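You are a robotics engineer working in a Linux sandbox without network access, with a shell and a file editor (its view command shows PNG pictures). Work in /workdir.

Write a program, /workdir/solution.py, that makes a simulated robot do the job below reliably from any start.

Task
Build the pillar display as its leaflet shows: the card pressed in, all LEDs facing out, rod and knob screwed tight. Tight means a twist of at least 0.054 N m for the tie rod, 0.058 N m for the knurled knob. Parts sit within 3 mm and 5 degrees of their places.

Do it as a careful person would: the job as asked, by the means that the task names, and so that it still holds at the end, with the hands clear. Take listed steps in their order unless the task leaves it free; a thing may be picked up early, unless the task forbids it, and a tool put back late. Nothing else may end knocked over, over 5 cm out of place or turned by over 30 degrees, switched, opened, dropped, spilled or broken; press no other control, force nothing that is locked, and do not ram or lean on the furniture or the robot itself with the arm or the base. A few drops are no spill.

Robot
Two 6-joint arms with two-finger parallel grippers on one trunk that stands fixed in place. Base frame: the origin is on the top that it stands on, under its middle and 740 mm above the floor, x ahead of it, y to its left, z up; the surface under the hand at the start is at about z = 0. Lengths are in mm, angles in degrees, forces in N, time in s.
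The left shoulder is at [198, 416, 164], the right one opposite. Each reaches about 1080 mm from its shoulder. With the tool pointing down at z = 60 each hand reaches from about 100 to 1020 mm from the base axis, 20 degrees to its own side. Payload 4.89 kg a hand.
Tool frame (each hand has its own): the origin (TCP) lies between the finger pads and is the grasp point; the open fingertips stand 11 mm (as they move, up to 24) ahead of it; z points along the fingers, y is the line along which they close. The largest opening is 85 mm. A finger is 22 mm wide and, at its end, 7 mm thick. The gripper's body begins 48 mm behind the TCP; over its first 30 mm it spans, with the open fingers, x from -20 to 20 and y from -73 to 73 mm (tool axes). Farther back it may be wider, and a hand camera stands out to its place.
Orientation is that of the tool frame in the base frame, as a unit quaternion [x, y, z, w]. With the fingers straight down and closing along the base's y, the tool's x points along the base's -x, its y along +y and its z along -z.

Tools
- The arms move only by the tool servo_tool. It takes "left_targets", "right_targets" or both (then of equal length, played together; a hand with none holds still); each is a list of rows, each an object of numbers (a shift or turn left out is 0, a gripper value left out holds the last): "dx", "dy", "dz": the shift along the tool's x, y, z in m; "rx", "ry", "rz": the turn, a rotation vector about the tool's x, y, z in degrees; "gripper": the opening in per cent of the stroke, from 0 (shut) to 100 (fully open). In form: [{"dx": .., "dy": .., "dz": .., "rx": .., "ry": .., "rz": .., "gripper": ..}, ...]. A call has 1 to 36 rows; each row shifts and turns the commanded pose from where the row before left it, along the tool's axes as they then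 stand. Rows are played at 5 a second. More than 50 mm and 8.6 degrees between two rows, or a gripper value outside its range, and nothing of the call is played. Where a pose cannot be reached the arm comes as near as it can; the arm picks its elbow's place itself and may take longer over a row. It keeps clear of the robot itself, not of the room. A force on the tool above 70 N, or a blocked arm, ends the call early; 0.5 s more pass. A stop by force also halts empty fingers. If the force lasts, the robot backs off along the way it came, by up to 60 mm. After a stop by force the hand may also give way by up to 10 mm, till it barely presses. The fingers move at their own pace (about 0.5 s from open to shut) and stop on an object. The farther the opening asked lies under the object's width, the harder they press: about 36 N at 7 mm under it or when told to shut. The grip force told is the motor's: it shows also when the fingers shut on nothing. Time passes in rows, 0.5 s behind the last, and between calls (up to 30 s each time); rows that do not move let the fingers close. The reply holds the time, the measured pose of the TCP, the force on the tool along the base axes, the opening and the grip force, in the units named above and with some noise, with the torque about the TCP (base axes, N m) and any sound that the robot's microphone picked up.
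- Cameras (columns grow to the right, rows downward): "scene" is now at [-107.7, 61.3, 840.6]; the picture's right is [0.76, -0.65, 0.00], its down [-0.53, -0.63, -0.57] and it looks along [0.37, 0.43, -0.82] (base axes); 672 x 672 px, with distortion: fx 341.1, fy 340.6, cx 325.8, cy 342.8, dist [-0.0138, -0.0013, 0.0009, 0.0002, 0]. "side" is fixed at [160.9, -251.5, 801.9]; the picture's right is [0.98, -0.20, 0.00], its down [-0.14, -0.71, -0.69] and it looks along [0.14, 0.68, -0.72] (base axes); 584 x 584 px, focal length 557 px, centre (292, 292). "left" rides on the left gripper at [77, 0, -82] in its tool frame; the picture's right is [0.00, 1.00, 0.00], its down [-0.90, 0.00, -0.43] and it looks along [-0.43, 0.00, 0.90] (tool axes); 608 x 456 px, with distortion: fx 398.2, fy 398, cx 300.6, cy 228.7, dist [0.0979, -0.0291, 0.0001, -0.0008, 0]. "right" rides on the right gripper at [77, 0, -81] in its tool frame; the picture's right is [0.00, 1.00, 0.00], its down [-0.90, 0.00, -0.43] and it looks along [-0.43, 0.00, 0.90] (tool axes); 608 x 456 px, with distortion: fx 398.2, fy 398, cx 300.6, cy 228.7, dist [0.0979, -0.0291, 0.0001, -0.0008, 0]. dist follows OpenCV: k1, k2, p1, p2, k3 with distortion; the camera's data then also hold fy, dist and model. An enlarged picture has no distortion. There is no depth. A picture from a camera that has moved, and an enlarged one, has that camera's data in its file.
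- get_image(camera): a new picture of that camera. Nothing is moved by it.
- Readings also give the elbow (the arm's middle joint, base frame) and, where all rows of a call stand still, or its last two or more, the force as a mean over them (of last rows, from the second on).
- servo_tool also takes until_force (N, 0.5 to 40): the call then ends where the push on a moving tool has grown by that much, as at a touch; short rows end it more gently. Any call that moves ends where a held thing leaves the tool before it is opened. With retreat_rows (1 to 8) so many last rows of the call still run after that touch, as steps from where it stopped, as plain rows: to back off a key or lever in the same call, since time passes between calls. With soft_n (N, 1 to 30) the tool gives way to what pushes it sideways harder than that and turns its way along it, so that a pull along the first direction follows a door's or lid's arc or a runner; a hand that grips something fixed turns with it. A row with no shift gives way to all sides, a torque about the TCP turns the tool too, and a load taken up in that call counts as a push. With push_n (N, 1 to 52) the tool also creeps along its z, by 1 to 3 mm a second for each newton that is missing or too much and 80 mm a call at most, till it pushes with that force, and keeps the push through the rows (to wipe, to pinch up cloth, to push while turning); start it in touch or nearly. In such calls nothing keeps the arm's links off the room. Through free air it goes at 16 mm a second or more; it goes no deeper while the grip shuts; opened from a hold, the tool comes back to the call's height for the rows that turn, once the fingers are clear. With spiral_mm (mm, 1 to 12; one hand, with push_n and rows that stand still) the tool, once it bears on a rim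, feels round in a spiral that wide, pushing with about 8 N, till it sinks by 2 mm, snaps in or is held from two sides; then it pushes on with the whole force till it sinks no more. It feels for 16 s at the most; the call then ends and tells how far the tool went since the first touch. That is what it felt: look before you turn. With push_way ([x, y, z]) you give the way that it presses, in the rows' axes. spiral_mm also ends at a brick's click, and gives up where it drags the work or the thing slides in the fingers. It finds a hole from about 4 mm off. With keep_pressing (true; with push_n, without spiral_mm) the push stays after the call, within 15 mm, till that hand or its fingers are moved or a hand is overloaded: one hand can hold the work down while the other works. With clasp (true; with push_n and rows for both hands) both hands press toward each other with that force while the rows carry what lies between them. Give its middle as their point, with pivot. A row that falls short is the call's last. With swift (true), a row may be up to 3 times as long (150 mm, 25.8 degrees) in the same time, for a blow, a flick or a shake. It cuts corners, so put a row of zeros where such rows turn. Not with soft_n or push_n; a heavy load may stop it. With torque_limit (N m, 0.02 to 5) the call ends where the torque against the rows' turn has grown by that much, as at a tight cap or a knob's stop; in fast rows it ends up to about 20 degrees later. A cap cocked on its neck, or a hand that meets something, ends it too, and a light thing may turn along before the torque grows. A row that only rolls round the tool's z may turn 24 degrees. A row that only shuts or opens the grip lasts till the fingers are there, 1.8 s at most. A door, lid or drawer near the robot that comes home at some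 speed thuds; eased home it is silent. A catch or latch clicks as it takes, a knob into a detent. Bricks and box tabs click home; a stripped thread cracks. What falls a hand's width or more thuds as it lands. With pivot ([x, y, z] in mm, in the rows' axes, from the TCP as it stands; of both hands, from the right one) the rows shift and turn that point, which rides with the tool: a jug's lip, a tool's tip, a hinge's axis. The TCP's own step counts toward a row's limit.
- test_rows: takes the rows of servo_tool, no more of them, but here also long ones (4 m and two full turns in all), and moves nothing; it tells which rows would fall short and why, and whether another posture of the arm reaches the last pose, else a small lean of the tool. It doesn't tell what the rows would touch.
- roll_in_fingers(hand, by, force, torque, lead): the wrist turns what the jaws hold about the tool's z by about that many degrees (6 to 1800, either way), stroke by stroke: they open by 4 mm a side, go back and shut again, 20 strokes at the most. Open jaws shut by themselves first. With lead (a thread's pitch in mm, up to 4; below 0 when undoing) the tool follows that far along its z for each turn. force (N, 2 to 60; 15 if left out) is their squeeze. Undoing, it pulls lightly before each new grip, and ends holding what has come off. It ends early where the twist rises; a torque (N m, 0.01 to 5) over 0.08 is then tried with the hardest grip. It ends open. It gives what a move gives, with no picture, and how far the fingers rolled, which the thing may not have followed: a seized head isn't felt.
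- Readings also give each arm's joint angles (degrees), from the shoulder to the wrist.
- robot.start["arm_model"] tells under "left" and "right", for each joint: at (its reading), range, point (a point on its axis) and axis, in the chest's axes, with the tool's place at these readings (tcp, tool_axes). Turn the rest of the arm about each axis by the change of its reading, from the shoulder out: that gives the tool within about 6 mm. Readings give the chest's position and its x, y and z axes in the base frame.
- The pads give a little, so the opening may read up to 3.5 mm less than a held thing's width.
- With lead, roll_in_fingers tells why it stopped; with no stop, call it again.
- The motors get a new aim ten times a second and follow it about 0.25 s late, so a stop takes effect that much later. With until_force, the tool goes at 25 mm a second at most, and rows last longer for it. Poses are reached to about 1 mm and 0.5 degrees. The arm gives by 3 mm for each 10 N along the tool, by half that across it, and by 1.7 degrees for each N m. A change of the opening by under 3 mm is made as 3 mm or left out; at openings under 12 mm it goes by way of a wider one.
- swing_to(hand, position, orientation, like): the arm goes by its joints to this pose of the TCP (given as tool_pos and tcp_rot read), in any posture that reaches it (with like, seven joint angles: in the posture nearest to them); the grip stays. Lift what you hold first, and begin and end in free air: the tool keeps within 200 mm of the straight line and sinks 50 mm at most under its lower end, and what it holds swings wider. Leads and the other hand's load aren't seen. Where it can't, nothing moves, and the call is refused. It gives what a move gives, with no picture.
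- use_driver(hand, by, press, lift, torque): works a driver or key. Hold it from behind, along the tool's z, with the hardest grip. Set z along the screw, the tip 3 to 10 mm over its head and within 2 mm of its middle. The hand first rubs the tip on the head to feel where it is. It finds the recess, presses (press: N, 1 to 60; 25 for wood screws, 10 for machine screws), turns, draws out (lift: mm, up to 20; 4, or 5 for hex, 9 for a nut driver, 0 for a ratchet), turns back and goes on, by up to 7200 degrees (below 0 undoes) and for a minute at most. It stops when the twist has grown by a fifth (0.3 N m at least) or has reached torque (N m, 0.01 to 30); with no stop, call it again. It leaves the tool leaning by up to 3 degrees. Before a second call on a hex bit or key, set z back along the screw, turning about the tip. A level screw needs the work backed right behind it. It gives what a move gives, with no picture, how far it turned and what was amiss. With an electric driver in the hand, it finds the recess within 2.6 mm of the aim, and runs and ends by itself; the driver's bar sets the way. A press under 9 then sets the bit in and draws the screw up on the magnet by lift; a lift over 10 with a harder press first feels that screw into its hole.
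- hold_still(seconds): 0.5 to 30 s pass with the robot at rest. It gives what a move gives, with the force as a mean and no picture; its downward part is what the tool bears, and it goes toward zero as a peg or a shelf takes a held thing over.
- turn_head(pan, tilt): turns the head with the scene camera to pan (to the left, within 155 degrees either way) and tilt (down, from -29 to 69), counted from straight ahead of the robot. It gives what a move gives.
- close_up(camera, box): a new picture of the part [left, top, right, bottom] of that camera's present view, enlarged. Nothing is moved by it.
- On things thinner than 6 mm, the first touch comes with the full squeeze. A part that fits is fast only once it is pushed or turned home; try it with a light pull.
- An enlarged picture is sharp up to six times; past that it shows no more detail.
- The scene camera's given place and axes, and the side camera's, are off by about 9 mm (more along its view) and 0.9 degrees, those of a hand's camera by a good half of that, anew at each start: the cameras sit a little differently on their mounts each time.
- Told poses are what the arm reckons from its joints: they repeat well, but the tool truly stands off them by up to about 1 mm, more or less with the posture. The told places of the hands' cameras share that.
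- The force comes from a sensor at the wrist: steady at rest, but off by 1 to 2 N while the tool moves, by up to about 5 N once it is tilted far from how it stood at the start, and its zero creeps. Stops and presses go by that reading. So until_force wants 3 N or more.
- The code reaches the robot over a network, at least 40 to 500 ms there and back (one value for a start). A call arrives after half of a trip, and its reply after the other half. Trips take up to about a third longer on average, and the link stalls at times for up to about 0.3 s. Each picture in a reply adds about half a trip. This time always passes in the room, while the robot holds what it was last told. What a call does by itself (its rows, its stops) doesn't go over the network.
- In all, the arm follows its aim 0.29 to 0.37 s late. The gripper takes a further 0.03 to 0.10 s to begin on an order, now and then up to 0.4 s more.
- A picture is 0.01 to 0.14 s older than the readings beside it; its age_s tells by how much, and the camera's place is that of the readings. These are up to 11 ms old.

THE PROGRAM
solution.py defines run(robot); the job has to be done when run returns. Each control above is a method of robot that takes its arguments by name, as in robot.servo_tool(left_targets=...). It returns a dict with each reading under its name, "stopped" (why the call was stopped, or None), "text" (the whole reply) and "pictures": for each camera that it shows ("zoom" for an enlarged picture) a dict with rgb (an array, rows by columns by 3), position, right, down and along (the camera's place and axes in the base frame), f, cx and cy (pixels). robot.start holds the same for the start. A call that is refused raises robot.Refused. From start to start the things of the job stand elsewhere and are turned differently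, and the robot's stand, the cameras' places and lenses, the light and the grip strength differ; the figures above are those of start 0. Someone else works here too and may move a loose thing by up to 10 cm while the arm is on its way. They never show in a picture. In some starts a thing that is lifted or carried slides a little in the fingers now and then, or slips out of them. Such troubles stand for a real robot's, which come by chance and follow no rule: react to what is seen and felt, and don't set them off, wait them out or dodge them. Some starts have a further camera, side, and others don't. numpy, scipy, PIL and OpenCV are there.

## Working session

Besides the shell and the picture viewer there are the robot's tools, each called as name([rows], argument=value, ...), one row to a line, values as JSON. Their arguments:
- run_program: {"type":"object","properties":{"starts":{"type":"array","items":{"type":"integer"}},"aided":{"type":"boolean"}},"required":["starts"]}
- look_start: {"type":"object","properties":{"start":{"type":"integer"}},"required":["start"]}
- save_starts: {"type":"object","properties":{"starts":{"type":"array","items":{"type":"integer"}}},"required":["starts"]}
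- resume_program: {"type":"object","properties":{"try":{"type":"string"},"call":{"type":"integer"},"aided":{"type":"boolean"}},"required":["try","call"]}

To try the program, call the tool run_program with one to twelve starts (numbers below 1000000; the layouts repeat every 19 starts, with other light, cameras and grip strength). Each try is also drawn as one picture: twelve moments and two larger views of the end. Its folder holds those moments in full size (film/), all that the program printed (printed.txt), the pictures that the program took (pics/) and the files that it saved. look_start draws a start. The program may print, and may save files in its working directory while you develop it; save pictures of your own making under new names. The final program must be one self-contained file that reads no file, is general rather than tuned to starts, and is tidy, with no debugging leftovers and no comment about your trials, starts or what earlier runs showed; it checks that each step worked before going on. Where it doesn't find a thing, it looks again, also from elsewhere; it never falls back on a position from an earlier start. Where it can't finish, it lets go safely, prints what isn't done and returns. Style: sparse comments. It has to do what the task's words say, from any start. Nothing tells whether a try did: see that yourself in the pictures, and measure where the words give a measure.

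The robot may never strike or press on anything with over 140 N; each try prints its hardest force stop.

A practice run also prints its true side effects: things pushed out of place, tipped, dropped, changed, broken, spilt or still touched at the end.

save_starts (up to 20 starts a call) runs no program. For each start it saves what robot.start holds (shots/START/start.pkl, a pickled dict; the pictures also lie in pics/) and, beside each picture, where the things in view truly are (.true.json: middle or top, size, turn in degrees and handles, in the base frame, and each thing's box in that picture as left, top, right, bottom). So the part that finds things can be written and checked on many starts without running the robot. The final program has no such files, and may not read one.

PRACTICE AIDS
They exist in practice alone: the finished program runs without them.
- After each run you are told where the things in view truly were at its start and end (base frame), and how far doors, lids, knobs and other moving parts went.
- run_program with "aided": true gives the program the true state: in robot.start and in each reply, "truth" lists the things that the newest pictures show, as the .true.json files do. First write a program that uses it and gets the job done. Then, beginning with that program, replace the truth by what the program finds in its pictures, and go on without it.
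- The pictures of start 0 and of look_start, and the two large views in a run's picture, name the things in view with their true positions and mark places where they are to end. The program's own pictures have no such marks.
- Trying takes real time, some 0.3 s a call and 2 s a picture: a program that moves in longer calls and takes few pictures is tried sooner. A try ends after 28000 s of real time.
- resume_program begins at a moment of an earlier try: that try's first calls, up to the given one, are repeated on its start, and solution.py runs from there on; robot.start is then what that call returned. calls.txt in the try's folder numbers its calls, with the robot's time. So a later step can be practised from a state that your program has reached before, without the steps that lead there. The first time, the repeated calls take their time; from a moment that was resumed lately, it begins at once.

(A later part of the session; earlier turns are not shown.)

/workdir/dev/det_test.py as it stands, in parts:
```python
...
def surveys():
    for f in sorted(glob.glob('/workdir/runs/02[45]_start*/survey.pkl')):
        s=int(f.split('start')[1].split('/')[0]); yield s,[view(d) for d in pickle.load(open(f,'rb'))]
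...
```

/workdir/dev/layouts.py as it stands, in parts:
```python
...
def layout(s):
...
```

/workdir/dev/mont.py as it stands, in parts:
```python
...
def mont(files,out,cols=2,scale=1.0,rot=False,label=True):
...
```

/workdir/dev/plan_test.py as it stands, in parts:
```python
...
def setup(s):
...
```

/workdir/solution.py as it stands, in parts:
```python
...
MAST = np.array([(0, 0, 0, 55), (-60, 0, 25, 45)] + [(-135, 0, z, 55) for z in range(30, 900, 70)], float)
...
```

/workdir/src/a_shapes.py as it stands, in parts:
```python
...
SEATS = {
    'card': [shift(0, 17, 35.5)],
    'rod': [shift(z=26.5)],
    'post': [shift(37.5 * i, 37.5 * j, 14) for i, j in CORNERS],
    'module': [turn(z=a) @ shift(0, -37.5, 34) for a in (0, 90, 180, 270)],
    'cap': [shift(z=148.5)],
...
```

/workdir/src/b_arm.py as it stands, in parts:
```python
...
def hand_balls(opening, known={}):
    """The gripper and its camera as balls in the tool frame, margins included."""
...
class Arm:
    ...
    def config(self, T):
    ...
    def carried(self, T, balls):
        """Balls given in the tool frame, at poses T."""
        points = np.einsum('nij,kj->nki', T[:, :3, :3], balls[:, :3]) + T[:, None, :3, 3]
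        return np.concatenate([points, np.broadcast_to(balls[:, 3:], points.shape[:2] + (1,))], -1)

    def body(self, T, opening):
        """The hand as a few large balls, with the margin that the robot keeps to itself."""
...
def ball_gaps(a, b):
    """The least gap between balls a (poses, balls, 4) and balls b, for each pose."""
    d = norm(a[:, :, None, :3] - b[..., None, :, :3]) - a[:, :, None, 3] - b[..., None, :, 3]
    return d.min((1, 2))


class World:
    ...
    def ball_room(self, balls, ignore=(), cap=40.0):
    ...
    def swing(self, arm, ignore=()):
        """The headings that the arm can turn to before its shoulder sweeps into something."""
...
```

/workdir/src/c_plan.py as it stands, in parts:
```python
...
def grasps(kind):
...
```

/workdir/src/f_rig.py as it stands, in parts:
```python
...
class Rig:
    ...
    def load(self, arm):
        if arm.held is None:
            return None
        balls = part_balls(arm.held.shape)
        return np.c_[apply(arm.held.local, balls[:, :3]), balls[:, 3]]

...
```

```bash
cd /workdir && cat src/f_rig.py dev/lib.py dev/layouts.py dev/plan_test.py dev/det_test.py dev/tail_survey.py dev/build.py
```

```text
# ---------------------------------------------------------------- moving

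class Dropped(Trouble):
    """The held part has left the fingers."""


def rows_along(start, poses, step, angle=8.0):
    """Rows that lead from start through the poses, none longer than step or angle."""
    rows, last = [], start
    for goal in poses:
        distance, degrees = gap(last, goal)
        count = max(1, math.ceil(max(distance / step, degrees / angle) - 1e-6))
        for T in [blend(last, goal, (k + 1) / count) for k in range(count)]:
            v = untwist(inv(last) @ T) * (1e-3, 1e-3, 1e-3, 1, 1, 1)
            rows.append(dict(zip(('dx', 'dy', 'dz', 'rx', 'ry', 'rz'), v.tolist())))
            last = T
    return rows


def curve(arm, configs, step=44.0, angle=7.5):
    """Poses along the configs, each about a row from the last."""
    poses = []
    for a, b in zip(configs, configs[1:]):
        fine = arm.pose(np.linspace(a, b, 9))
        need = np.array([gap(p, q) for p, q in zip(fine, fine[1:])]).max(0) * 8 / (step, angle)
        poses += list(arm.pose(np.linspace(a, b, math.ceil(need.max()) + 1))[1:])
    return poses or [arm.pose(configs[-1])]


class Rig:
    """The robot: its calls, and paths that keep clear of what is known."""

    def __init__(self, robot):
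        self.robot = robot
        chest = robot.start['chest position']
        self.arms = [Arm(name, np.add(robot.start['arm_model'][name]['point'][0], chest)) for name in ('left', 'right')]
        self.world = World(self.arms)
        self.read(robot.start)
        for arm in self.arms:
            arm.aim = arm.T

    def read(self, reply):
        self.reply = reply
        for arm in self.arms:
            arm.T = shift(*reply[arm.name + '_tool_pos'])
            arm.T[:3, :3] = Rotation.from_quat(reply[arm.name + '_tcp_rot']).as_matrix()
            arm.opening = float(reply[arm.name + '_gripper_width'])
        return reply

    def force(self, arm):
        return np.array(self.reply.get(arm.name + '_mean force', self.reply[arm.name + '_wrist_force']), float)

    def servo(self, arm, rows, **options):
        return self.read(self.robot.servo_tool(**{arm.name + '_targets': rows}, **options))

    def move(self, arm, poses, step=48.0, angle=8.2, pressing=False, **options):
        """Moves through the poses. True if it got there, False if a touch that was asked for ended it."""
        poses = np.array(poses).reshape(-1, 4, 4)
        rows = rows_along(arm.aim, poses, step, angle) + [{}, {}]
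        for first in range(0, len(rows), 36):
            stopped = self.servo(arm, rows[first:first + 36], **options)['stopped']
            short = any('out of reach' in key for key in self.reply)
            if stopped or short:
                arm.aim = arm.T
                self.check_hold(arm)
                if short or 'as was asked' not in stopped:
                    raise Trouble(f'the {arm.name} arm was stopped: {stopped or "out of reach"}')
                return False
        distance, degrees = gap(poses[-1], arm.T)
        arm.aim = poses[-1] if pressing else blend(poses[-1], arm.T, 0.3 if distance < 2 and degrees < 1 else 1)
        self.check_hold(arm)
        return True

    def check_hold(self, arm):
        if arm.held is not None and arm.opening < arm.held.gripped - 3:
            raise Dropped(f'the {arm.held.kind} left the fingers')

    def grip(self, arm, opening):
        if opening == 0 or abs(opening - arm.opening) > 2:
            self.servo(arm, [{'gripper': min(100.0, opening / 0.852)}])

    def load(self, arm):
        if arm.held is None:
            return None
        balls = part_balls(arm.held.shape)
        return np.c_[apply(arm.held.local, balls[:, :3]), balls[:, 3]]

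    def route(self, arm, goal, opening=None):
        """A path to the goal with room to spare, or None."""
        opening, load = opening or arm.opening, self.load(arm)
        start, end = arm.config(arm.aim), arm.config(goal)
        ends = self.world.room(arm, [arm.aim, goal], opening, load=load)
        if ends[1] < -0.5:
            return None
        best, most = None, -np.inf
        for height in (None, 0, 490, 580, 650, 720):
            configs = [start, end]
            if height is not None:
                tops = [np.r_[c[:2], max(height, start[2], end[2]), c[3:]] for c in (start, end)]
                for top in tops:
                    top[1] = min(top[1], 100 + math.sqrt(740 ** 2 - (top[2] - arm.SHOULDER) ** 2))
                configs = [start] + tops + [end]
            poses = curve(arm, configs)
            dense = np.array(curve(arm, configs, 14, 5))
            room = self.world.room(arm, dense, opening, load=load)
            apart = [norm(dense[:, :3, 3] - T[:3, 3]) for T in (arm.aim, goal)]
            need = np.minimum.reduce([np.full(len(room), 12.0)] + [e - 1 + 0.08 * d for e, d in zip(ends, apart)])
            if (room >= need).all():
                return poses
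            if (room >= np.minimum(need, 0)).all() and (room - need).min() > most:
                best, most = poses, (room - need).min()
        return best

    def arm_gap(self, arm, poses, other, others):
        """For each pose of the other arm, its least distance from this arm at any of the poses."""
        balls = [np.concatenate([a.links(T)[1], a.body(T, 85)], 1)
                 for a, T in ((arm, np.array(poses)), (other, np.array(others)))]
        return ball_gaps(balls[1], balls[0].reshape(-1, 4))

    def clear_way(self, arm, poses):
        """Parks the other arm if it is in the way of these poses."""
        other = self.world.other(arm)
        poses = [arm.T] + list(poses)[::-1][::2]
        if self.arm_gap(arm, poses, other, [other.T])[0] > 30:
            return
        now = other.config(other.T)
        low, high = self.world.swing(other)
        spots = np.array([(h, r, z, 0, 0, 0) for h in np.radians(np.arange(-120, 121, 10)) if low <= h <= high
                          for r in (300, 420, 540, 660) for z in (640, 760)] + [(now[0], 300, 760, 0, 0, 0)])
        parked = other.pose(spots)
        apart = np.array([self.arm_gap(arm, poses, other, [T])[0] for T in parked])
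        cost = np.maximum(150 - apart, 0) + 25 * np.abs(spots[:, 0] - now[0]) + np.abs(spots[:, 1] - 420) / 20
        cost[self.world.room(other, parked, 85) < 5] = np.inf
        for k in np.argsort(cost)[:12]:
            path = self.route(other, parked[k]) if cost[k] < np.inf else None
            if path and self.arm_gap(arm, [arm.T], other, path).min() > min(10, self.arm_gap(arm, [arm.T], other, [other.T])[0] - 1):
                self.move(other, path)
                return

    def travel(self, arm, goal):
        path = self.route(arm, goal)
        if path is None:
            raise Trouble(f'no free path for the {arm.name} arm')
        self.clear_way(arm, path)
        self.move(arm, path)

    def picture(self, arm, points=None, margin=12.0):
        """A picture from the hand, enlarged to the points if there are any."""
        low, size = np.zeros(2), HAND_SIZE
        if points is not None:
            p = apply(inv(arm.T @ MOUNT @ arm.eye), points)
            uv = np.clip(p[:, :2] / np.maximum(p[:, 2:], 30) * HAND_FOCAL + HAND_CENTRE, 0, HAND_SIZE)
            size = HAND_SIZE * np.clip(((np.ptp(uv, axis=0) + 2 * margin) / HAND_SIZE).max(), 0.2, 1)
            low = np.clip((uv.min(0) + uv.max(0) - size) / 2, 0, HAND_SIZE - size)
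        edges = np.r_[low, np.minimum(low + size, HAND_SIZE)].round().tolist()
        return View(self.robot.close_up(camera=arm.name, box=edges)['pictures']['zoom'], arm)

    def head_picture(self, pan, tilt):
        self.read(self.robot.turn_head(pan=pan, tilt=tilt))
        return View(self.robot.close_up(camera='scene', box=[0, 0, 672, 672])['pictures']['zoom'])
import sys,glob,pickle,time; sys.path.insert(0,'/workdir/dev')
exec(compile(''.join(open(p).read() for p in sorted(glob.glob('/workdir/src/*.py'))),'src','exec'))
from PIL import Image
from mont import mont
np.set_printoptions(precision=2,suppress=True,linewidth=170)
def view(d,eye=None):
    v=View.__new__(View); v.rgb=d['rgb'].astype(np.float32); v.f=d['f']; v.centre=d['centre']; v.told=d['told']; v.arm=None; v.screens=d.get('screens',[]); v.tag=d['tag']; v.d=d
    if d.get('tool') is not None:
        v.tool=d['tool']; v.arm=Arm('left',(60,420)); v.arm.eye=d.get('eye',np.eye(4)) if eye is None else eye
        if not v.screens: v.screens=[(v.tool,finger_boxes(85)+[[-2],[2]])]
    return v
def lines(v,E,img=None,col=(255,255,0),s=1,gain=1.3):
    im=cv2.resize(np.clip(v.rgb*gain,0,255).astype(np.uint8),None,fx=s,fy=s,interpolation=cv2.INTER_CUBIC) if img is None else img
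    for a,b in np.clip((v.project(np.array(E,float).reshape(-1,3)).reshape(-1,2,2)+0.5)*s-0.5,-5000,5000):
        cv2.line(im,tuple((a*16).astype(int)),tuple((b*16).astype(int)),col,1,cv2.LINE_AA,4)
    return im
import json, pickle, glob, numpy as np
def truth(s):
    out={}
    for f in glob.glob(f'/workdir/shots/{s%19}/pics/*.true.json'):
        for t in json.load(open(f))['things']:
            L=out.setdefault(t['name'],[])
            if all(np.linalg.norm(np.subtract(t['centre'],u['centre']))>1 for u in L): L.append(t)
    return out
def layout(s):
    t=truth(s); P=lambda n:(*t[n][0]['centre'][:2],t[n][0]['yaw'])
    c=lambda n:np.mean([x['centre'][:2] for x in t[n]],0)
    y=t['corner post'][0]['yaw']; a=np.radians(y)
    L=dict(base=P('pillar base'),cap=P('pillar cap'),knob=P('knurled knob'),rack=(*c('narrow led module'),t['narrow led module'][0]['yaw']),
           holder=(*(c('corner post')+27.5*np.array([np.cos(a),np.sin(a)])),y))
    L['leaflet']=P('pillar leaflet') if 'pillar leaflet' in t else (622,L['holder'][1]-200,-90)
    return L
import sys,time,pickle; sys.path.insert(0,'/workdir/dev')
from layouts import *
exec(''.join(open(f'/workdir/src/{n}.py').read() for n in ('a_shapes','b_arm','c_plan')))
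def setup(s):
    L=layout(s); st=pickle.load(open(f'/workdir/shots/{s}/start.pkl','rb'))
    arms=[Arm('left',(60,420)),Arm('right',(60,-420))]
    for a in arms:
        a.T=shift(*st[a.name+'_tool_pos']); a.T[:3,:3]=Rotation.from_quat(st[a.name+'_tcp_rot']).as_matrix()
    w=World(arms); th={k:Thing(k,flat(*L[k])) for k in ('base','holder','rack','cap','knob')}
    w.things=list(th.values())+stock(th['holder'],th['rack'])
    lx,ly,lyaw=L['leaflet']; F=flat(lx,ly,lyaw+90)
    w.fixed=[(F,np.array([[[-97+37*k,-210,0],[97,210,53*k+53]] for k in range(5)],float)),(np.eye(4),np.array([[[lx+110,-3000,0],[3000,3000,3000]],[[-3000,L['holder'][1]+330,0],[3000,3000,3000]]],float))]
    return w,th
if __name__=='__main__':
  for s in range(19):
    w,th=setup(s); p=Planner(w); t0=time.time(); out=[]
    for kind in ORDER:
        best=None
        for part in [t for t in w.things if t.kind==kind and t.parent is not th['base']]:
            o=p.seat_options(part,th['base'])
            if o and (best is None or o[0].cost<best[1].cost): best=(part,o[0])
        if best is None:
            out.append(kind[0].upper()+'---'); part=[t for t in w.things if t.kind==kind and t.parent is not th['base']][0]; part.attach(th['base'],th['base'].T@p.free_seats(kind,th['base'])[0]); continue
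        part,o=best; part.attach(th['base'],o.target); o.arm.calibrated=True
        out.append(f"{kind[0]}{o.arm.name[0].upper()}{o.cost:.0f}/{math.degrees(math.acos(-o.grasp.G[2,2])):.0f}")
    print(s,f'{time.time()-t0:.1f}s',' '.join(out))
import sys; sys.path.insert(0,'/workdir/dev')
from lib import *
from layouts import *
def surveys():
    for f in sorted(glob.glob('/workdir/runs/02[45]_start*/survey.pkl')):
        s=int(f.split('start')[1].split('/')[0]); yield s,[view(d) for d in pickle.load(open(f,'rb'))]
SYM=dict(base=360,holder=360,rack=180,cap=90,knob=1)
if __name__=='__main__':
  for s,V in surveys():
    L=layout(s); th={k:Thing(k,np.eye(4)) for k in TOPS}; parts=stock(th['holder'],th['rack']); t0=time.time()
    ends=table_ends(V[:4]); o=f'{s} '; reg=((0,ends[0]),(max(ends[2],-800),ends[1]))
    for k,t in th.items():
        good,bad=[],[0]
        for v in V[:2]:
            for sc,T in detect(v,t,[p for p in parts if p.parent is t],reg):
                e=norm(T[:2,3]-L[k][:2]); a=abs((yaw_of(T)-L[k][2]+SYM[k]/2)%SYM[k]-SYM[k]/2)
                (good if e<25 and a<10 else bad).append((sc,e) if e<25 and a<10 else sc)
        o+=f"{k[0]}[{' '.join(f'{sc:.2f}/{e:.0f}' for sc,e in good)}|{max(bad):.2f}] "
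    lf=find_leaflet([v for v in V if v.arm][:2],((250,ends[0]),(L['base'][1]-400,L['base'][1]+500)))
    print(o,np.round(ends),'leaf',None if lf is None else np.round([*lf[:2,3],yaw_of(lf)]),L['leaflet'],f'{time.time()-t0:.1f}s')
import pickle
def run(robot):
    rig=Rig(robot); out=[]
    def keep(v,tag): out.append(dict(tag=tag,rgb=v.rgb.astype(np.uint8),f=v.f,centre=v.centre,told=v.told,tool=getattr(v,'tool',None),arms=[a.T for a in rig.arms]))
    for arm in rig.arms:
        c=arm.config(arm.T); 
        cs=np.array([(c[0],r,720,0,0,c[5]) for r in np.arange(280,560,20)]); x=arm.pose(cs)[:,0,3]
        c2=cs[np.argmin(np.abs(x-450)+0.3*cs[:,1])]
        W=arm.pose(c2)[:3,3]+242*UP
        arm.perch=shift(*W)
        rig.move(arm,curve(arm,[c,arm.config(arm.perch@DOWN@turn(y=25)@shift(z=242))]))
    for arm in rig.arms: keep(rig.picture(arm),arm.name)
    for pan in (45,-45): keep(rig.head_picture(pan,62),f'head{pan}')
    for arm in rig.arms:
        for side in (-25,25):
            try: rig.move(arm,curve(arm,[arm.config(arm.aim),arm.config(arm.perch@turn(x=side)@DOWN@turn(y=32)@shift(z=242))]))
            except Trouble as e: print(e,[v for k,v in rig.reply.items() if "reach" in k])
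            keep(rig.picture(arm),f'{arm.name}{side}')
    pickle.dump(out,open('survey.pkl','wb'))
import sys,glob
parts=sorted(glob.glob('/workdir/src/*.py'))
s=''.join(open(p).read() for p in parts)
for t in sys.argv[1:]: s+='\n\n'+open(t).read()
open('/workdir/solution.py','w').write(s)
compile(s,'solution.py','exec'); print(len(s.splitlines()),'lines')
```

View /workdir/start0/pics/000_scene.png

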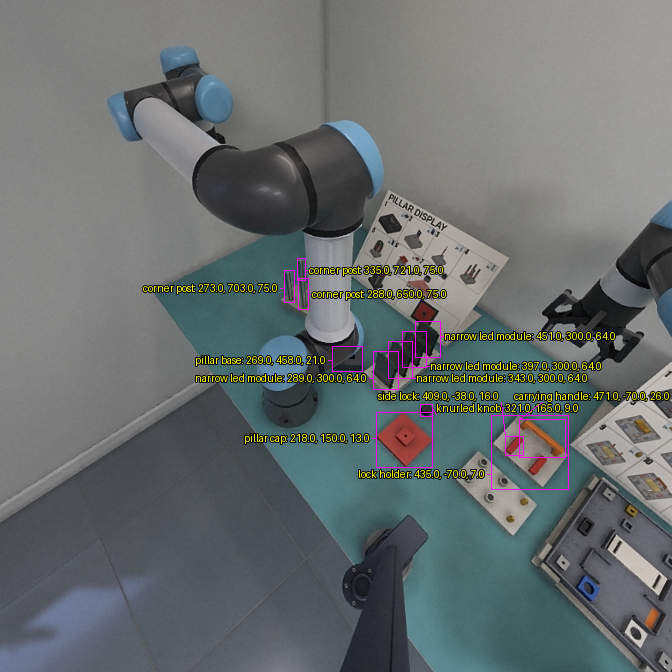

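```bash
cd /workdir && cat dev/mont.py && ls runs && python3 -c "
import sys; sys.path.insert(0,'dev')
from layouts import *
for s in range(19):
    L=layout(s); print(s,' '.join(f'{k[:4]}({v[0]:.0f},{v[1]:.0f},{v[2]:.0f})' for k,v in L.items()))
"; python3 - <<'E'
import json,glob,collections
c=collections.Counter()
for s in range(19):
    names=set()
    for f in glob.glob(f'/workdir/shots/{s}/pics/*.true.json'):
        for t in json.load(open(f))['things']: names.add(t['name'])
    c.update(names)
print(c)
E
```

```text
import sys
from PIL import Image, ImageDraw
import os
def mont(files,out,cols=2,scale=1.0,rot=False,label=True):
    ims=[Image.open(f).convert('RGB') if isinstance(f,str) else f for f in files]
    if rot: ims=[i.rotate(180) for i in ims]
    w=int(max(i.width for i in ims)*scale);h=int(max(i.height for i in ims)*scale)
    W=Image.new('RGB',(w*cols,h*((len(ims)+cols-1)//cols)))
    for j,im in enumerate(ims):
        im=im.resize((int(im.width*scale),int(im.height*scale)),Image.LANCZOS)
        if label and isinstance(files[j],str): ImageDraw.Draw(im).text((3,3),os.path.basename(files[j]),fill=(255,255,0))
        W.paste(im,((j%cols)*w,(j//cols)*h))
    W.save(out)
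if __name__=='__main__':
    a=sys.argv[1:]
    mont(a[4:],a[0],int(a[1]),float(a[2]),a[3]=='r')
002_start4
003_start4
004_start4
005_start4
006_start4
007_start4
008_start4
009_start4
010_start4
011_start4
012_start4
013_start4
014_start4
015_start4
016_start4
017_start15
017_start8
018_start4
019_start4
020_start4
021_start4
022_start4
023_start10
023_start6
024_start19
024_start20
024_start30
025_start19
025_start21
025_start22
025_start23
025_start24
025_start25
025_start26
025_start27
025_start28
0 base(269,458,47) cap(218,150,-179) knob(321,165,-33) rack(370,300,-90) hold(319,659,-74) leaf(622,459,-90)
1 base(257,-7,-76) cap(208,-375,-81) knob(120,-109,37) rack(323,-226,-88) hold(224,215,-70) leaf(562,93,-87)
2 base(356,-71,153) cap(489,-412,26) knob(169,-167,-170) rack(390,-243,-99) hold(346,165,-102) leaf(627,-54,-90)
3 base(235,230,69) cap(157,-116,13) knob(361,-285,105) rack(380,4,-84) hold(425,328,-92) leaf(611,151,-89)
4 base(349,54,-154) cap(135,-257,144) knob(178,-4,-139) rack(318,-106,-92) hold(255,273,-91) leaf(570,154,-88)
5 base(338,-77,38) cap(207,-405,-78) knob(444,-373,128) rack(370,-250,-90) hold(371,159,-102) leaf(620,-38,-92)
6 base(347,459,-54) cap(362,136,34) knob(562,204,6) rack(324,284,-92) hold(360,684,-115) leaf(618,461,-88)
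7 base(418,-95,78) cap(261,-435,17) knob(181,-73,85) rack(300,-254,-82) hold(334,175,-76) leaf(620,-73,-90)
8 base(234,650,174) cap(376,207,-122) knob(509,434,6) rack(310,410,-78) hold(382,761,-86) leaf(622,561,-90)
9 base(384,127,53) cap(213,-157,-178) knob(217,0,-54) rack(403,-76,-92) hold(361,379,-106) leaf(624,140,-90)
10 base(300,470,-92) cap(343,129,-83) knob(416,445,126) rack(318,279,-94) hold(311,707,-91) leaf(622,507,-90)
11 base(299,527,90) cap(97,219,-119) knob(405,491,-46) rack(312,370,-98) hold(320,695,-93) leaf(575,575,-90)
12 base(404,484,161) cap(558,236,-104) knob(227,392,-148) rack(336,300,-94) hold(358,689,-85) leaf(625,555,-90)
13 base(210,121,-27) cap(197,-219,-175) knob(454,117,18) rack(384,-70,-87) hold(428,250,-89) leaf(622,137,-91)
14 base(218,65,-93) cap(174,-307,175) knob(364,-294,134) rack(205,-110,-64) hold(240,273,-77) leaf(475,24,-97)
15 base(246,572,-99) cap(408,227,-96) knob(471,500,-40) rack(285,382,-76) hold(413,658,-72) leaf(622,458,-90)
16 base(252,-52,79) cap(414,-379,-179) knob(371,-75,-19) rack(285,-226,-104) hold(296,138,-130) leaf(536,0,-89)
17 base(229,222,-39) cap(449,-213,-63) knob(234,-83,17) rack(281,45,-84) hold(443,253,-101) leaf(624,140,-90)
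18 base(390,468,73) cap(374,116,78) knob(222,97,0) rack(334,298,-93) hold(438,682,-106) leaf(624,490,-90)
Counter({'player card': 19, 'pillar cap': 19, 'narrow led module': 19, 'corner post': 19, 'pillar base': 19, 'knurled knob': 19, 'tie rod': 19, 'pillar leaflet': 15, 'carrying handle': 12, 'side lock': 12, 'module holder': 7, 'post holder': 5, 'magnet foot': 4, 'lock holder': 1})
```

```bash
cd /workdir && python3 - <<'E'
import sys; sys.path.insert(0,'dev')
from det_test import *
ims=[]
for s,V in surveys():
    if s in (20,22,26):
        for v in V[:2]: ims.append(Image.fromarray(np.clip(v.rgb*1.2,0,255).astype(np.uint8)).resize((608,456)))
        print(s,V[0].rgb.shape,V[0].f)
mont(ims,'/tmp/a.png',2,1.0)
E
```

```text
20 (454, 608, 3) 407.5
22 (454, 608, 3) 407.5
26 (454, 608, 3) 407.5
```

View /tmp/a.png

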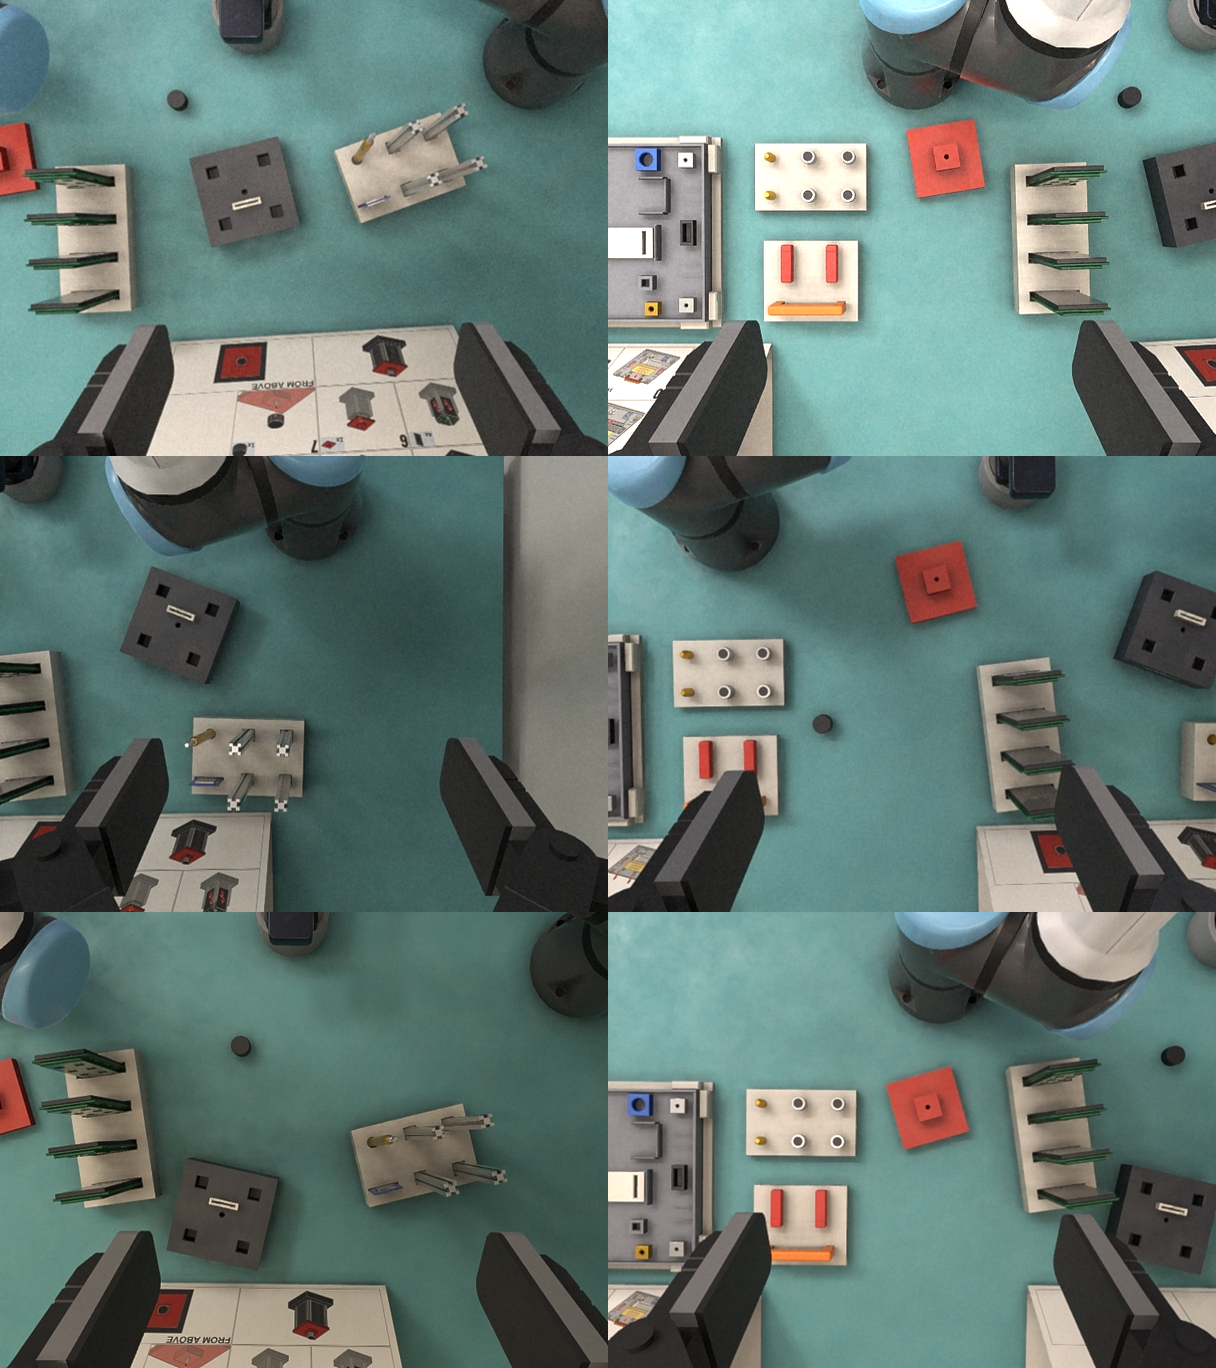

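```bash
cd /workdir && time python3 dev/plan_test.py
```

```text
0 4.2s cL9/20 R--- pL0/0 pL1/15 pL2/15 P--- mL3/24 mL3/24 mL4/24 mL4/24 cL1/14 K---
1 8.5s cL8/20 rR4/0 pR0/0 pR0/0 pR1/0 pR1/0 mR3/24 mR3/24 mR3/24 mR4/24 cL3/14 kL2/0
2 8.2s cR8/20 rR0/0 pR0/0 pR0/0 pR1/0 pR1/0 mR3/24 mR3/24 mR3/24 mR4/24 cR0/0 kR2/0
3 7.9s cR12/20 rR2/0 pR3/15 pR3/0 pL4/0 pL2/0 mL3/24 mL3/24 mR3/24 mL4/24 cR0/0 kR2/0
4 10.8s cR8/20 rR0/0 pR1/0 pR1/15 pR2/15 pR2/0 mR3/24 mR3/24 mR3/24 mR4/24 cR4/28 kR2/0
5 8.1s cL8/20 rR4/0 pR0/0 pR0/0 pR1/0 pR1/0 mR3/24 mR3/24 mR4/24 mR4/24 cR4/28 kR2/0
6 3.0s cL9/20 R--- pL1/15 pL2/15 pL4/28 P--- mL3/24 mL3/24 mL4/24 mL4/24 cL0/0 K---
7 10.0s cL9/20 rR4/0 pR0/0 pR0/0 pR1/0 pR1/0 mL3/24 mL3/24 mR3/24 mR4/24 cR2/14 kR2/0
8 2.6s C--- R--- pL8/28 pL8/42 P--- P--- mL4/24 mL3/24 mL3/24 mL4/24 cL0/0 K---
9 8.7s cL9/20 rL0/0 pL0/0 pL0/0 pL0/0 pL0/0 mL3/24 mL3/24 mL4/24 mL4/24 cL0/0 kL2/0
10 2.5s cL10/32 R--- pL9/42 P--- P--- P--- mL3/24 mL3/24 mL3/24 mL4/24 cL1/0 kL4/0
11 2.2s C--- R--- pL9/28 pL8/42 P--- P--- mL3/24 mL3/24 mL5/24 mL7/32 cL2/14 kL4/0
12 3.9s cL8/20 R--- pL1/0 pL1/15 pL2/15 pL5/28 mL3/24 mL3/24 mL4/24 mL4/24 cL0/0 K---
13 9.2s cL8/20 rR5/0 pL0/0 pL0/0 pR2/0 pR2/0 mL3/24 mR3/24 mR3/24 mR4/24 cR1/14 kR2/0
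14 9.3s cR8/20 rR0/0 pR1/0 pR1/0 pR2/0 pR2/0 mR3/24 mR3/24 mR3/24 mR4/24 cR4/28 kR2/0
15 2.2s C--- R--- pL8/28 pL9/42 P--- P--- mL4/24 mL3/24 mL4/24 mL4/24 cL1/0 kL3/0
16 8.2s cR9/20 rR0/0 pR0/0 pR0/0 pR0/0 pR0/0 mR3/24 mR3/24 mR3/24 mR4/24 cR0/0 kR2/0
17 10.8s cL8/20 rL1/0 pL0/0 pL1/15 pL1/0 pL6/15 mL3/24 mL3/24 mL4/24 mL5/24 cL2/0 kL3/0
18 5.9s cL9/20 rL0/0 pL0/0 pL0/0 pL1/0 pL1/15 mL3/24 mL3/24 mL3/24 mL4/24 cL0/0 kL2/0
real	2m6.951s
user	2m23.032s
sys	0m2.012s
```

```bash
cd /workdir && cat > /tmp/dbg.py <<'E'
import sys; sys.path.insert(0,'/workdir/dev')
from plan_test import *
np.set_printoptions(precision=0,suppress=True,linewidth=170)
def parts(w,arm,T,opening,ignore):
    T=np.array(T).reshape(-1,4,4)
    room,links=arm.links(T); whole=np.concatenate([links,arm.body(T,opening)],1); columns=np.concatenate([a.column for a in w.arms])
    return dict(lim=room,self=ball_gaps(whole[:,22:],links[:,:10])+2,col=ball_gaps(whole[:,13:],columns),mast=ball_gaps(whole[:,3:],MAST),links=w.ball_room(links,ignore),hand=w.ball_room(arm.carried(T,hand_balls(opening)),ignore,20.),head=np.degrees(arm.config(T)[:,0]))
for s in (0,6,10,12,15,8,11):
    w,th=setup(s); arm=w.arms[0]; rod=[t for t in w.things if t.kind=='rod'][0]
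    print('layout',s,'swing',np.degrees(w.swing(arm)),'now',np.degrees(arm.config(arm.T)[0]))
    for nm,P in (('rod pick',rod.T),('rod place',th['base'].T@SEATS['rod'][0])):
        d=parts(w,arm,[P@g.G for g in grasps('rod')],30,[rod]); print('  ',nm,{k:(int(v.min()),int(v.max())) for k,v in d.items()})
    for a in w.arms:
      for nm,P in (('knob pick',th['knob'].T),('knob place',th['base'].T@SEATS['knob'][0])):
        d=parts(w,a,[P@g.G for g in grasps('knob')],40,[th['knob']]); print('  ',a.name,nm,{k:(int(v.min()),int(v.max())) for k,v in d.items()}) if a is arm or 'pick' in nm else 0
E
python3 /tmp/dbg.py
```

```text
layout 0 swing [-180.  180.] now 88.37559416928768
   rod pick {'lim': (-30, 102), 'self': (95, 105), 'col': (117, 117), 'mast': (155, 155), 'links': (27, 27), 'hand': (0, 20), 'head': (62, 62)}
   rod place {'lim': (-28, 73), 'self': (15, 47), 'col': (39, 85), 'mast': (-26, -26), 'links': (40, 40), 'hand': (20, 20), 'head': (49, 49)}
   left knob pick {'lim': (-5, 99), 'self': (99, 99), 'col': (122, 122), 'mast': (162, 189), 'links': (40, 40), 'hand': (-1, 4), 'head': (-22, -22)}
   left knob place {'lim': (-28, 113), 'self': (51, 77), 'col': (65, 101), 'mast': (-29, -29), 'links': (40, 40), 'hand': (20, 20), 'head': (49, 49)}
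   right knob pick {'lim': (-26, 198), 'self': (255, 255), 'col': (182, 224), 'mast': (106, 106), 'links': (40, 40), 'hand': (-1, 4), 'head': (53, 53)}
layout 6 swing [-180.   52.] now 31.287960001287857
   rod pick {'lim': (-32, 129), 'self': (125, 125), 'col': (139, 139), 'mast': (209, 209), 'links': (0, 0), 'hand': (0, 20), 'head': (66, 66)}
   rod place {'lim': (-33, 113), 'self': (92, 114), 'col': (117, 124), 'mast': (79, 79), 'links': (29, 29), 'hand': (20, 20), 'head': (35, 35)}
   left knob pick {'lim': (9, 198), 'self': (221, 221), 'col': (250, 250), 'mast': (192, 192), 'links': (39, 39), 'hand': (-38, -6), 'head': (-9, -9)}
   left knob place {'lim': (-33, 158), 'self': (119, 148), 'col': (134, 159), 'mast': (64, 64), 'links': (29, 29), 'hand': (20, 20), 'head': (35, 35)}
   right knob pick {'lim': (-7, 102), 'self': (277, 277), 'col': (323, 323), 'mast': (148, 148), 'links': (39, 39), 'hand': (-38, -6), 'head': (41, 41)}
layout 10 swing [-180.   49.] now 34.88625328171932
   rod pick {'lim': (15, 116), 'self': (115, 115), 'col': (128, 128), 'mast': (184, 184), 'links': (6, 6), 'hand': (0, 20), 'head': (71, 71)}
   rod place {'lim': (-30, 87), 'self': (47, 81), 'col': (72, 100), 'mast': (20, 20), 'links': (7, 7), 'hand': (20, 20), 'head': (44, 44)}
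   left knob pick {'lim': (-6, 91), 'self': (92, 92), 'col': (116, 116), 'mast': (218, 218), 'links': (40, 40), 'hand': (4, 4), 'head': (26, 26)}
   left knob place {'lim': (-30, 136), 'self': (81, 111), 'col': (94, 133), 'mast': (11, 11), 'links': (7, 7), 'hand': (20, 20), 'head': (44, 44)}
   right knob pick {'lim': (-32, -32), 'self': (313, 313), 'col': (175, 196), 'mast': (35, 35), 'links': (40, 40), 'hand': (4, 4), 'head': (59, 59)}
layout 12 swing [-180.   61.] now 32.95387473353375
   rod pick {'lim': (-2, 135), 'self': (128, 128), 'col': (144, 144), 'mast': (214, 214), 'links': (1, 1), 'hand': (0, 20), 'head': (61, 61)}
   rod place {'lim': (-14, 156), 'self': (144, 144), 'col': (160, 160), 'mast': (151, 151), 'links': (40, 40), 'hand': (20, 20), 'head': (33, 33)}
   left knob pick {'lim': (-57, -57), 'self': (-52, -25), 'col': (-40, -40), 'mast': (-32, -32), 'links': (25, 25), 'hand': (-18, 4), 'head': (42, 42)}
   left knob place {'lim': (-14, 195), 'self': (173, 173), 'col': (188, 188), 'mast': (128, 128), 'links': (40, 40), 'hand': (20, 20), 'head': (33, 33)}
   right knob pick {'lim': (-12, 74), 'self': (281, 281), 'col': (-9, 36), 'mast': (5, 5), 'links': (40, 40), 'hand': (-18, 4), 'head': (69, 69)}
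layout 15 swing [-180.   41.] now 25.291051117399043
   rod pick {'lim': (8, 166), 'self': (151, 151), 'col': (171, 171), 'mast': (237, 237), 'links': (-11, -11), 'hand': (0, 20), 'head': (48, 48)}
   rod place {'lim': (-12, 85), 'self': (42, 78), 'col': (65, 97), 'mast': (52, 52), 'links': (-23, -23), 'hand': (20, 20), 'head': (73, 73)}
   left knob pick {'lim': (24, 152), 'self': (141, 141), 'col': (167, 167), 'mast': (228, 228), 'links': (30, 30), 'hand': (-7, 4), 'head': (29, 29)}
   left knob place {'lim': (-12, 134), 'self': (77, 107), 'col': (87, 122), 'mast': (41, 41), 'links': (-23, -23), 'hand': (20, 20), 'head': (73, 73)}
   right knob pick {'lim': (-104, -104), 'self': (385, 385), 'col': (234, 238), 'mast': (36, 36), 'links': (40, 40), 'hand': (-7, 4), 'head': (58, 58)}
layout 8 swing [-180.   55.] now 29.415462466448773
   rod pick {'lim': (7, 189), 'self': (167, 167), 'col': (187, 187), 'mast': (289, 289), 'links': (-13, -13), 'hand': (0, 20), 'head': (63, 63)}
   rod place {'lim': (-25, 112), 'self': (91, 114), 'col': (114, 124), 'mast': (134, 134), 'links': (-23, -23), 'hand': (20, 20), 'head': (80, 80)}
   left knob pick {'lim': (3, 182), 'self': (162, 162), 'col': (189, 189), 'mast': (213, 213), 'links': (40, 40), 'hand': (-19, -6), 'head': (19, 19)}
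   left knob place {'lim': (-25, 157), 'self': (118, 148), 'col': (132, 158), 'mast': (115, 115), 'links': (-23, -23), 'hand': (20, 20), 'head': (80, 80)}
   right knob pick {'lim': (-61, -61), 'self': (342, 342), 'col': (263, 277), 'mast': (53, 53), 'links': (40, 40), 'hand': (-19, -6), 'head': (54, 54)}
layout 11 swing [-180.   50.] now 30.075061224250096
   rod pick {'lim': (15, 114), 'self': (114, 114), 'col': (126, 126), 'mast': (180, 180), 'links': (-22, -22), 'hand': (0, 20), 'head': (69, 69)}
   rod place {'lim': (-6, 96), 'self': (64, 103), 'col': (93, 109), 'mast': (69, 69), 'links': (-7, -7), 'hand': (20, 20), 'head': (54, 54)}
   left knob pick {'lim': (-5, 86), 'self': (88, 88), 'col': (112, 112), 'mast': (231, 231), 'links': (40, 40), 'hand': (-9, 4), 'head': (33, 33)}
   left knob place {'lim': (-6, 143), 'self': (95, 127), 'col': (112, 145), 'mast': (54, 54), 'links': (-7, -7), 'hand': (20, 20), 'head': (54, 54)}
   right knob pick {'lim': (-71, -71), 'self': (351, 351), 'col': (170, 180), 'mast': (28, 28), 'links': (40, 40), 'hand': (-9, 4), 'head': (61, 61)}
```

```bash
cd /workdir && ls runs/020_start4 runs/025_start28; cat dev/base1.py; tail -n 40 runs/020_start4/calls.txt | cut -c1-150; cut -c1-260 runs/020_start4/printed.txt | tail -n 30
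```

```text
runs/020_start4:
calls.txt
cap_on.pkl
cap_on.png
film
film.png
knob_hand.pkl
knob_hand.png
knob_on.pkl
knob_on.png
knob_over.pkl
knob_over.png
knob_pre.pkl
knob_pre.png
knob_spy.pkl
knob_spy.png
pics
printed.txt
solution.py

runs/025_start28:
calls.txt
film
film.png
pics
printed.txt
solution.py
survey.pkl
import numpy as np, pickle, math
from scipy.spatial.transform import Rotation as Rot
from PIL import Image
np.set_printoptions(precision=2,suppress=True,linewidth=170)
def down(yaw, pitch=0.0):
    return Rot.from_euler('z', yaw, degrees=True) * Rot.from_quat([0, 1, 0, 0]) * Rot.from_euler('y', pitch, degrees=True)
def at(P,x,y,z):
    return Rot.from_euler('z',P[2],degrees=True).apply([x,y,z])+[P[0],P[1],0]
BASE=(348.72,53.53,-154.15); HOLD=(254.36,272.61,-91.29); RACK=(317.9,-105.9,-92.0); CAP=(134.85,-257.11,143.64)
OFF={'left':np.array([0.25,-0.62,0]),'right':np.zeros(3)}
class Dev:
    def __init__(s, robot):
        s.r=robot; s.last=robot.start; s.shots=[]
        if 'left_tool_pos' not in s.last: s.last=robot.hold_still(seconds=0.5)
    def pose(s,h):
        return np.array(s.last[h+'_tool_pos'])+OFF[h], Rot.from_quat(s.last[h+'_tcp_rot'])
    def go(s,h,p,R=None,step=40,fine=False,**kw):
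        p0,R0=s.pose(h); p=np.array(p,float); R=R0 if R is None else R
        rv=(R0.inv()*R).as_rotvec()
        n=max(1,int(math.ceil(max(np.linalg.norm(p-p0)/step,np.degrees(np.linalg.norm(rv))/8))))
        rows=[];Rc=R0
        for i in range(n):
            d=Rc.inv().apply((p-p0)/n)/1000; w=np.degrees(rv/n)
            rows.append(dict(dx=d[0],dy=d[1],dz=d[2],rx=w[0],ry=w[1],rz=w[2]))
            Rc=Rc*Rot.from_rotvec(rv/n)
        s.do(h,rows+[{}],**kw)
        if fine: s.go(h,p,R); print('  err',s.pose(h)[0]-p,np.degrees((s.pose(h)[1]*R.inv()).as_rotvec()))
    def do(s,h,rows,**kw):
        s.last=s.r.servo_tool(**{h+'_targets':rows},**kw)
        if s.last['stopped']: print('STOP',s.last['stopped'][:70])
    def grip(s,h,w):
        s.do(h,[dict(gripper=w/0.852)]); s.show(h,f'grip {w}')
    def show(s,h,tag=''):
        L=s.last; std={'arm_model','right_mean force','truth','stopped','text','time_s','pictures','chest position','chest axes','head pan, tilt'}
        ex={k:v for k,v in L.items() if k not in std and not k.startswith('stopped') and 'mean' not in k and not any(k.endswith(e) for e in('tool_pos','tcp_rot','wrist_force','wrist_torque','gripper_width','grasp_force','joint angles','elbow',"tool's z of"))}
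        print(tag,'t',L['time_s'],s.pose(h)[0],'F',L[h+'_wrist_force'],'M',L[h+'_wrist_torque'],'w',L[h+'_gripper_width'],L[h+'_grasp_force'],ex or '')
    def snap(s,h,name,c=(304,228),w=608):
        w=min(w,608); c=(float(np.clip(c[0],w/2,608-w/2)),float(np.clip(c[1],w*3/8,456-w*3/8)))
        r=s.r.close_up(camera=h,box=[c[0]-w/2,c[1]-w*3/8,c[0]+w/2,c[1]+w*3/8]); p=r['pictures']['zoom']
        Image.fromarray(p['rgb']).save(name+'.png'); p=dict(p,state={k:v for k,v in s.last.items() if k!='pictures'}); pickle.dump(p,open(name+'.pkl','wb'))
    def spy(s,h,name,X,w):
        p,R=s.pose(h); c=R.inv().apply(np.array(X)-p)-[76.85,0,-81.8]
        z=c@[-0.43,0,0.9027]; u=np.array([c[1],c@[-0.9027,0,-0.43]])/z*398+[300.6,228.7]
        s.snap(h,name,u,w/z*398)
SPY=([380,-260,300],Rot.from_euler('z',90,degrees=True)*down(0,-45))
293 619.7 s servo_tool
294 620.0 s close_up
295 622.8 s servo_tool
296 626.3 s servo_tool
297 629.7 s servo_tool
298 632.3 s servo_tool
299 635.5 s servo_tool
300 635.8 s close_up
301 639.7 s servo_tool
302 642.8 s servo_tool
303 644.4 s servo_tool
304 645.6 s servo_tool
305 647.4 s servo_tool
306 648.7 s servo_tool
307 650.2 s servo_tool
308 650.4 s close_up
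309 652.0 s servo_tool
310 654.1 s servo_tool
311 656.1 s servo_tool
312 657.3 s servo_tool
313 657.6 s close_up
314 659.9 s servo_tool
315 661.2 s servo_tool
316 662.8 s servo_tool
317 663.1 s close_up
318 665.8 s servo_tool
319 669.0 s servo_tool
320 671.0 s servo_tool
321 674.1 s servo_tool
322 674.4 s close_up
323 678.5 s servo_tool
324 681.6 s servo_tool
325 683.2 s servo_tool
326 684.4 s servo_tool
327 684.7 s close_up
328 687.2 s servo_tool
329 746.5 s roll_in_fingers
330 807.3 s roll_in_fingers
331 854.4 s roll_in_fingers
332 854.6 s close_up
  err [0.33 0.45 0.3 ] [-0.23  0.28  0.04]
STOP stopped in row 5 (left hand): the force on the tool changed by as much
cap t 647.4 [349.55  53.48 219.6 ] F [-0.1, -1.6, -0.2] M [0.08, -0.09, 0.01] w 34.1 28.7 
grip 50 t 648.7 [349.45  53.38 219.6 ] F [-0.3, -0.3, 0.4] M [0.03, -0.05, -0.01] w 50.4 0.0 
grip 45 t 652.0 [348.25  54.38 260.5 ] F [-0.4, -0.1, -0.2] M [-0.01, -0.05, -0.01] w 45.6 0.2 
  err [ 0.45 -0.72  0.3 ] [ 0.    0.   -0.26]
grip 0 t 661.2 [178.45  -3.72  26.1 ] F [-0.3, -0.6, 0.2] M [0.07, -0.03, 0.01] w 27.6 29.0 
  err [ 0.23  0.25 -0.3 ] [-0.07 -0.35 -0.1 ]
STOP stopped in row 7 (left hand): the force on the tool changed by as much
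knob t 687.2 [349.15  53.68 209.2 ] F [-0.5, -0.5, 0.6] M [0.08, -0.03, 0.03] w 27.6 28.6 
roll t 746.5 [348.95  53.08 205.9 ] F [0.2, -0.5, 0.5] M [0.06, 0.05, 0.01] w 41.2 0.0 {'fingers rolled': 900.0, 'strokes': 7}
None
roll t 807.3 [348.65  52.68 203.3 ] F [-0.2, -0.6, 0.6] M [0.08, -0.03, -0.02] w 41.2 0.1 {'fingers rolled': 900.0, 'strokes': 7}
None
roll t 854.4 [348.85  52.98 202.  ] F [-0.2, -0.3, 0.4] M [0.01, -0.02, -0.01] w 41.2 0.1 {'fingers rolled': 492.0, 'strokes': 6}
the twist at the wrist rose to the torque asked for
```

```bash
cd /workdir && for r in 019 020; do sed -n '/^def run/,$p' runs/${r}_start4/solution.py; done; grep -h "until_force" runs/0{06,07,08,09,10,11,12}_start4/solution.py | sort -u | cut -c1-200
```

```text
def run(robot):
    d=Dev(robot); h='left'
    B=BASE; tilt=-22; off=-6
    def tcp(P,z): return at(P,off,0,z-12)-down(P[2],tilt).apply([0,0,12])
    T=(*at(B,0,-37.5,0)[:2],B[2])
    for k in range(8):
        d.do(h,[dict(zip(('dx','dy','dz'),d.pose(h)[1].inv().apply([0,0,-0.0025])))]+[{}]); d.show(h)
        if d.last['left_wrist_force'][2]>15: return
    d.go(h,tcp(T,148),step=5,until_force=8); d.show(h,f'in {tcp(T,154)}')
    if d.pose(h)[0][2]>160: return
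    d.grip(h,19); d.go(h,d.pose(h)[0]+[0,0,110]); d.grip(h,30)
    d.go(h,at(B,0,0,300),down(-60))
    yaw=CAP[2]-180
    d.grip(h,50);d.go(h,at(CAP,0,0,250),down(yaw)); d.go(h,at(CAP,0,0,100),down(yaw),fine=True); d.show(h); d.snap(h,'cap_pre',(290,260),500)
    d.go(h,at(CAP,0,0,36),step=15); d.grip(h,0); d.go(h,at(CAP,0,0,60),step=10); d.show(h); d.snap(h,'cap_hand'); d.go(h,[230,-150,300])
    d.go(h,[330,-20,400],down(-90,-75)); d.show(h)
    d.go('right',[380,-660,340],down(-20));d.go('right',[380,-460,340],down(40)); d.go('right',[330,-380,290],Rot.from_euler('z',90,degrees=True)*down(0,-70)); d.show('right'); d.spy('right','cap_spy',[330,-45,395],190)
def run(robot):
    d=Dev(robot); h='left'
    B=BASE
    d.go('right',[450,-460,340],down(0))
    d.go(h,at(B,0,0,330),down(B[2]+90)); d.go(h,at(B,0,0,230),down(B[2]+90),fine=True)
    d.go(h,at(B,0,0,175),step=4,until_force=8); d.show(h,'cap')
    d.grip(h,50); d.go(h,at(B,0,0,260)); d.snap(h,'cap_on',(290,230),400)
    d.grip(h,45)
    K=(178,-4,0)
    d.go(h,at(K,0,0,260),down(-60)); d.go(h,at(K,0,0,70),down(-60),fine=True); d.snap(h,'knob_pre',(290,260),200)
    d.go(h,at(K,0,0,26),step=10); d.grip(h,0); d.go(h,at(K,0,0,50),step=10); d.snap(h,'knob_hand',(300,330),250); d.go(h,at(K,0,0,300))
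    d.go(h,[330,-120,400],down(-90,-75))
    d.go('right',[380,-460,340],down(40)); d.go('right',[330,-380,290],Rot.from_euler('z',90,degrees=True)*down(0,-60)); d.spy('right','knob_spy',[330,-140,395],70)
    d.go('right',[450,-460,340],down(0))
    d.go(h,at(B,0,0,330),down(-60)); d.go(h,at(B,0,0,218),down(-60),fine=True); d.snap(h,'knob_over',(300,300),250)
    d.go(h,at(B,0,0,195),step=2,until_force=4); d.show(h,'knob')
    for i in range(3):
        d.last=robot.roll_in_fingers(hand=h,by=900,lead=1.0,torque=0.078); d.show(h,'roll'); print(d.last['stopped'])
        if d.last['stopped']: break
    d.snap(h,'knob_on',(300,300),250)
```

```bash
cd /workdir && for d in runs/0{0,1,2}*_start4; do echo $d: $(ls $d/*.pkl 2>/dev/null | xargs -n1 basename 2>/dev/null | sed 's/.pkl//'); done; python3 -c "
import pickle; d=pickle.load(open('runs/020_start4/knob_hand.pkl','rb')); print({k:(v.shape if hasattr(v,'shape') else v) for k,v in d.items() if k!='state'})"
```

```text
runs/002_start4:
runs/003_start4:
runs/004_start4:
runs/005_start4: res shots shots2
runs/006_start4: card_grip card_hand card_in card_over card_pre card_spy0 card_spy1 card_spy2
runs/007_start4:
runs/008_start4: hand_x12 hand_y12 hand_y20 hand_y45 hand_y85 rod_a rod_b
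runs/009_start4:
runs/010_start4: rod_grip rod_hand rod_in rod_over rod_pre rod_spy0 rod_spy1
runs/011_start4: rod_end rod_spy2
runs/012_start4:
runs/013_start4:
runs/014_start4: mod_hand mod_pre mod_spy0 mod_spy1 mod_spy2 post_over0 post_over3 post_pre post_spy0 posts posts2
runs/015_start4: cap_pre cap_spy mod_over mod_over180 mod_over270 mod_over90 mod_spy3 top
runs/016_start4: cap_hand cap_pre cap_spy cap_wide
runs/018_start4: mod_over
runs/019_start4: cap_hand cap_pre cap_spy
runs/020_start4: cap_on knob_hand knob_on knob_over knob_pre knob_spy
runs/021_start4: cap_in1 cap_spy
runs/022_start4:
{'position': (3,), 'right': (3,), 'down': (3,), 'along': (3,), 'f': 977.3, 'cx': 305.0, 'cy': -16.7, 'age_s': 0.095, 'rgb': (454, 608, 3)}
```

```bash
cd /workdir && python3 dev/mont.py /tmp/a.png 3 0.8 n runs/006_start4/card_pre.png runs/006_start4/card_over.png runs/010_start4/rod_pre.png runs/010_start4/rod_over.png runs/014_start4/post_pre.png runs/014_start4/post_over3.png runs/014_start4/mod_pre.png runs/014_start4/mod_hand.png runs/015_start4/mod_over90.png runs/019_start4/cap_hand.png runs/020_start4/knob_over.png runs/014_start4/posts.png
```

```text
(no output)
```

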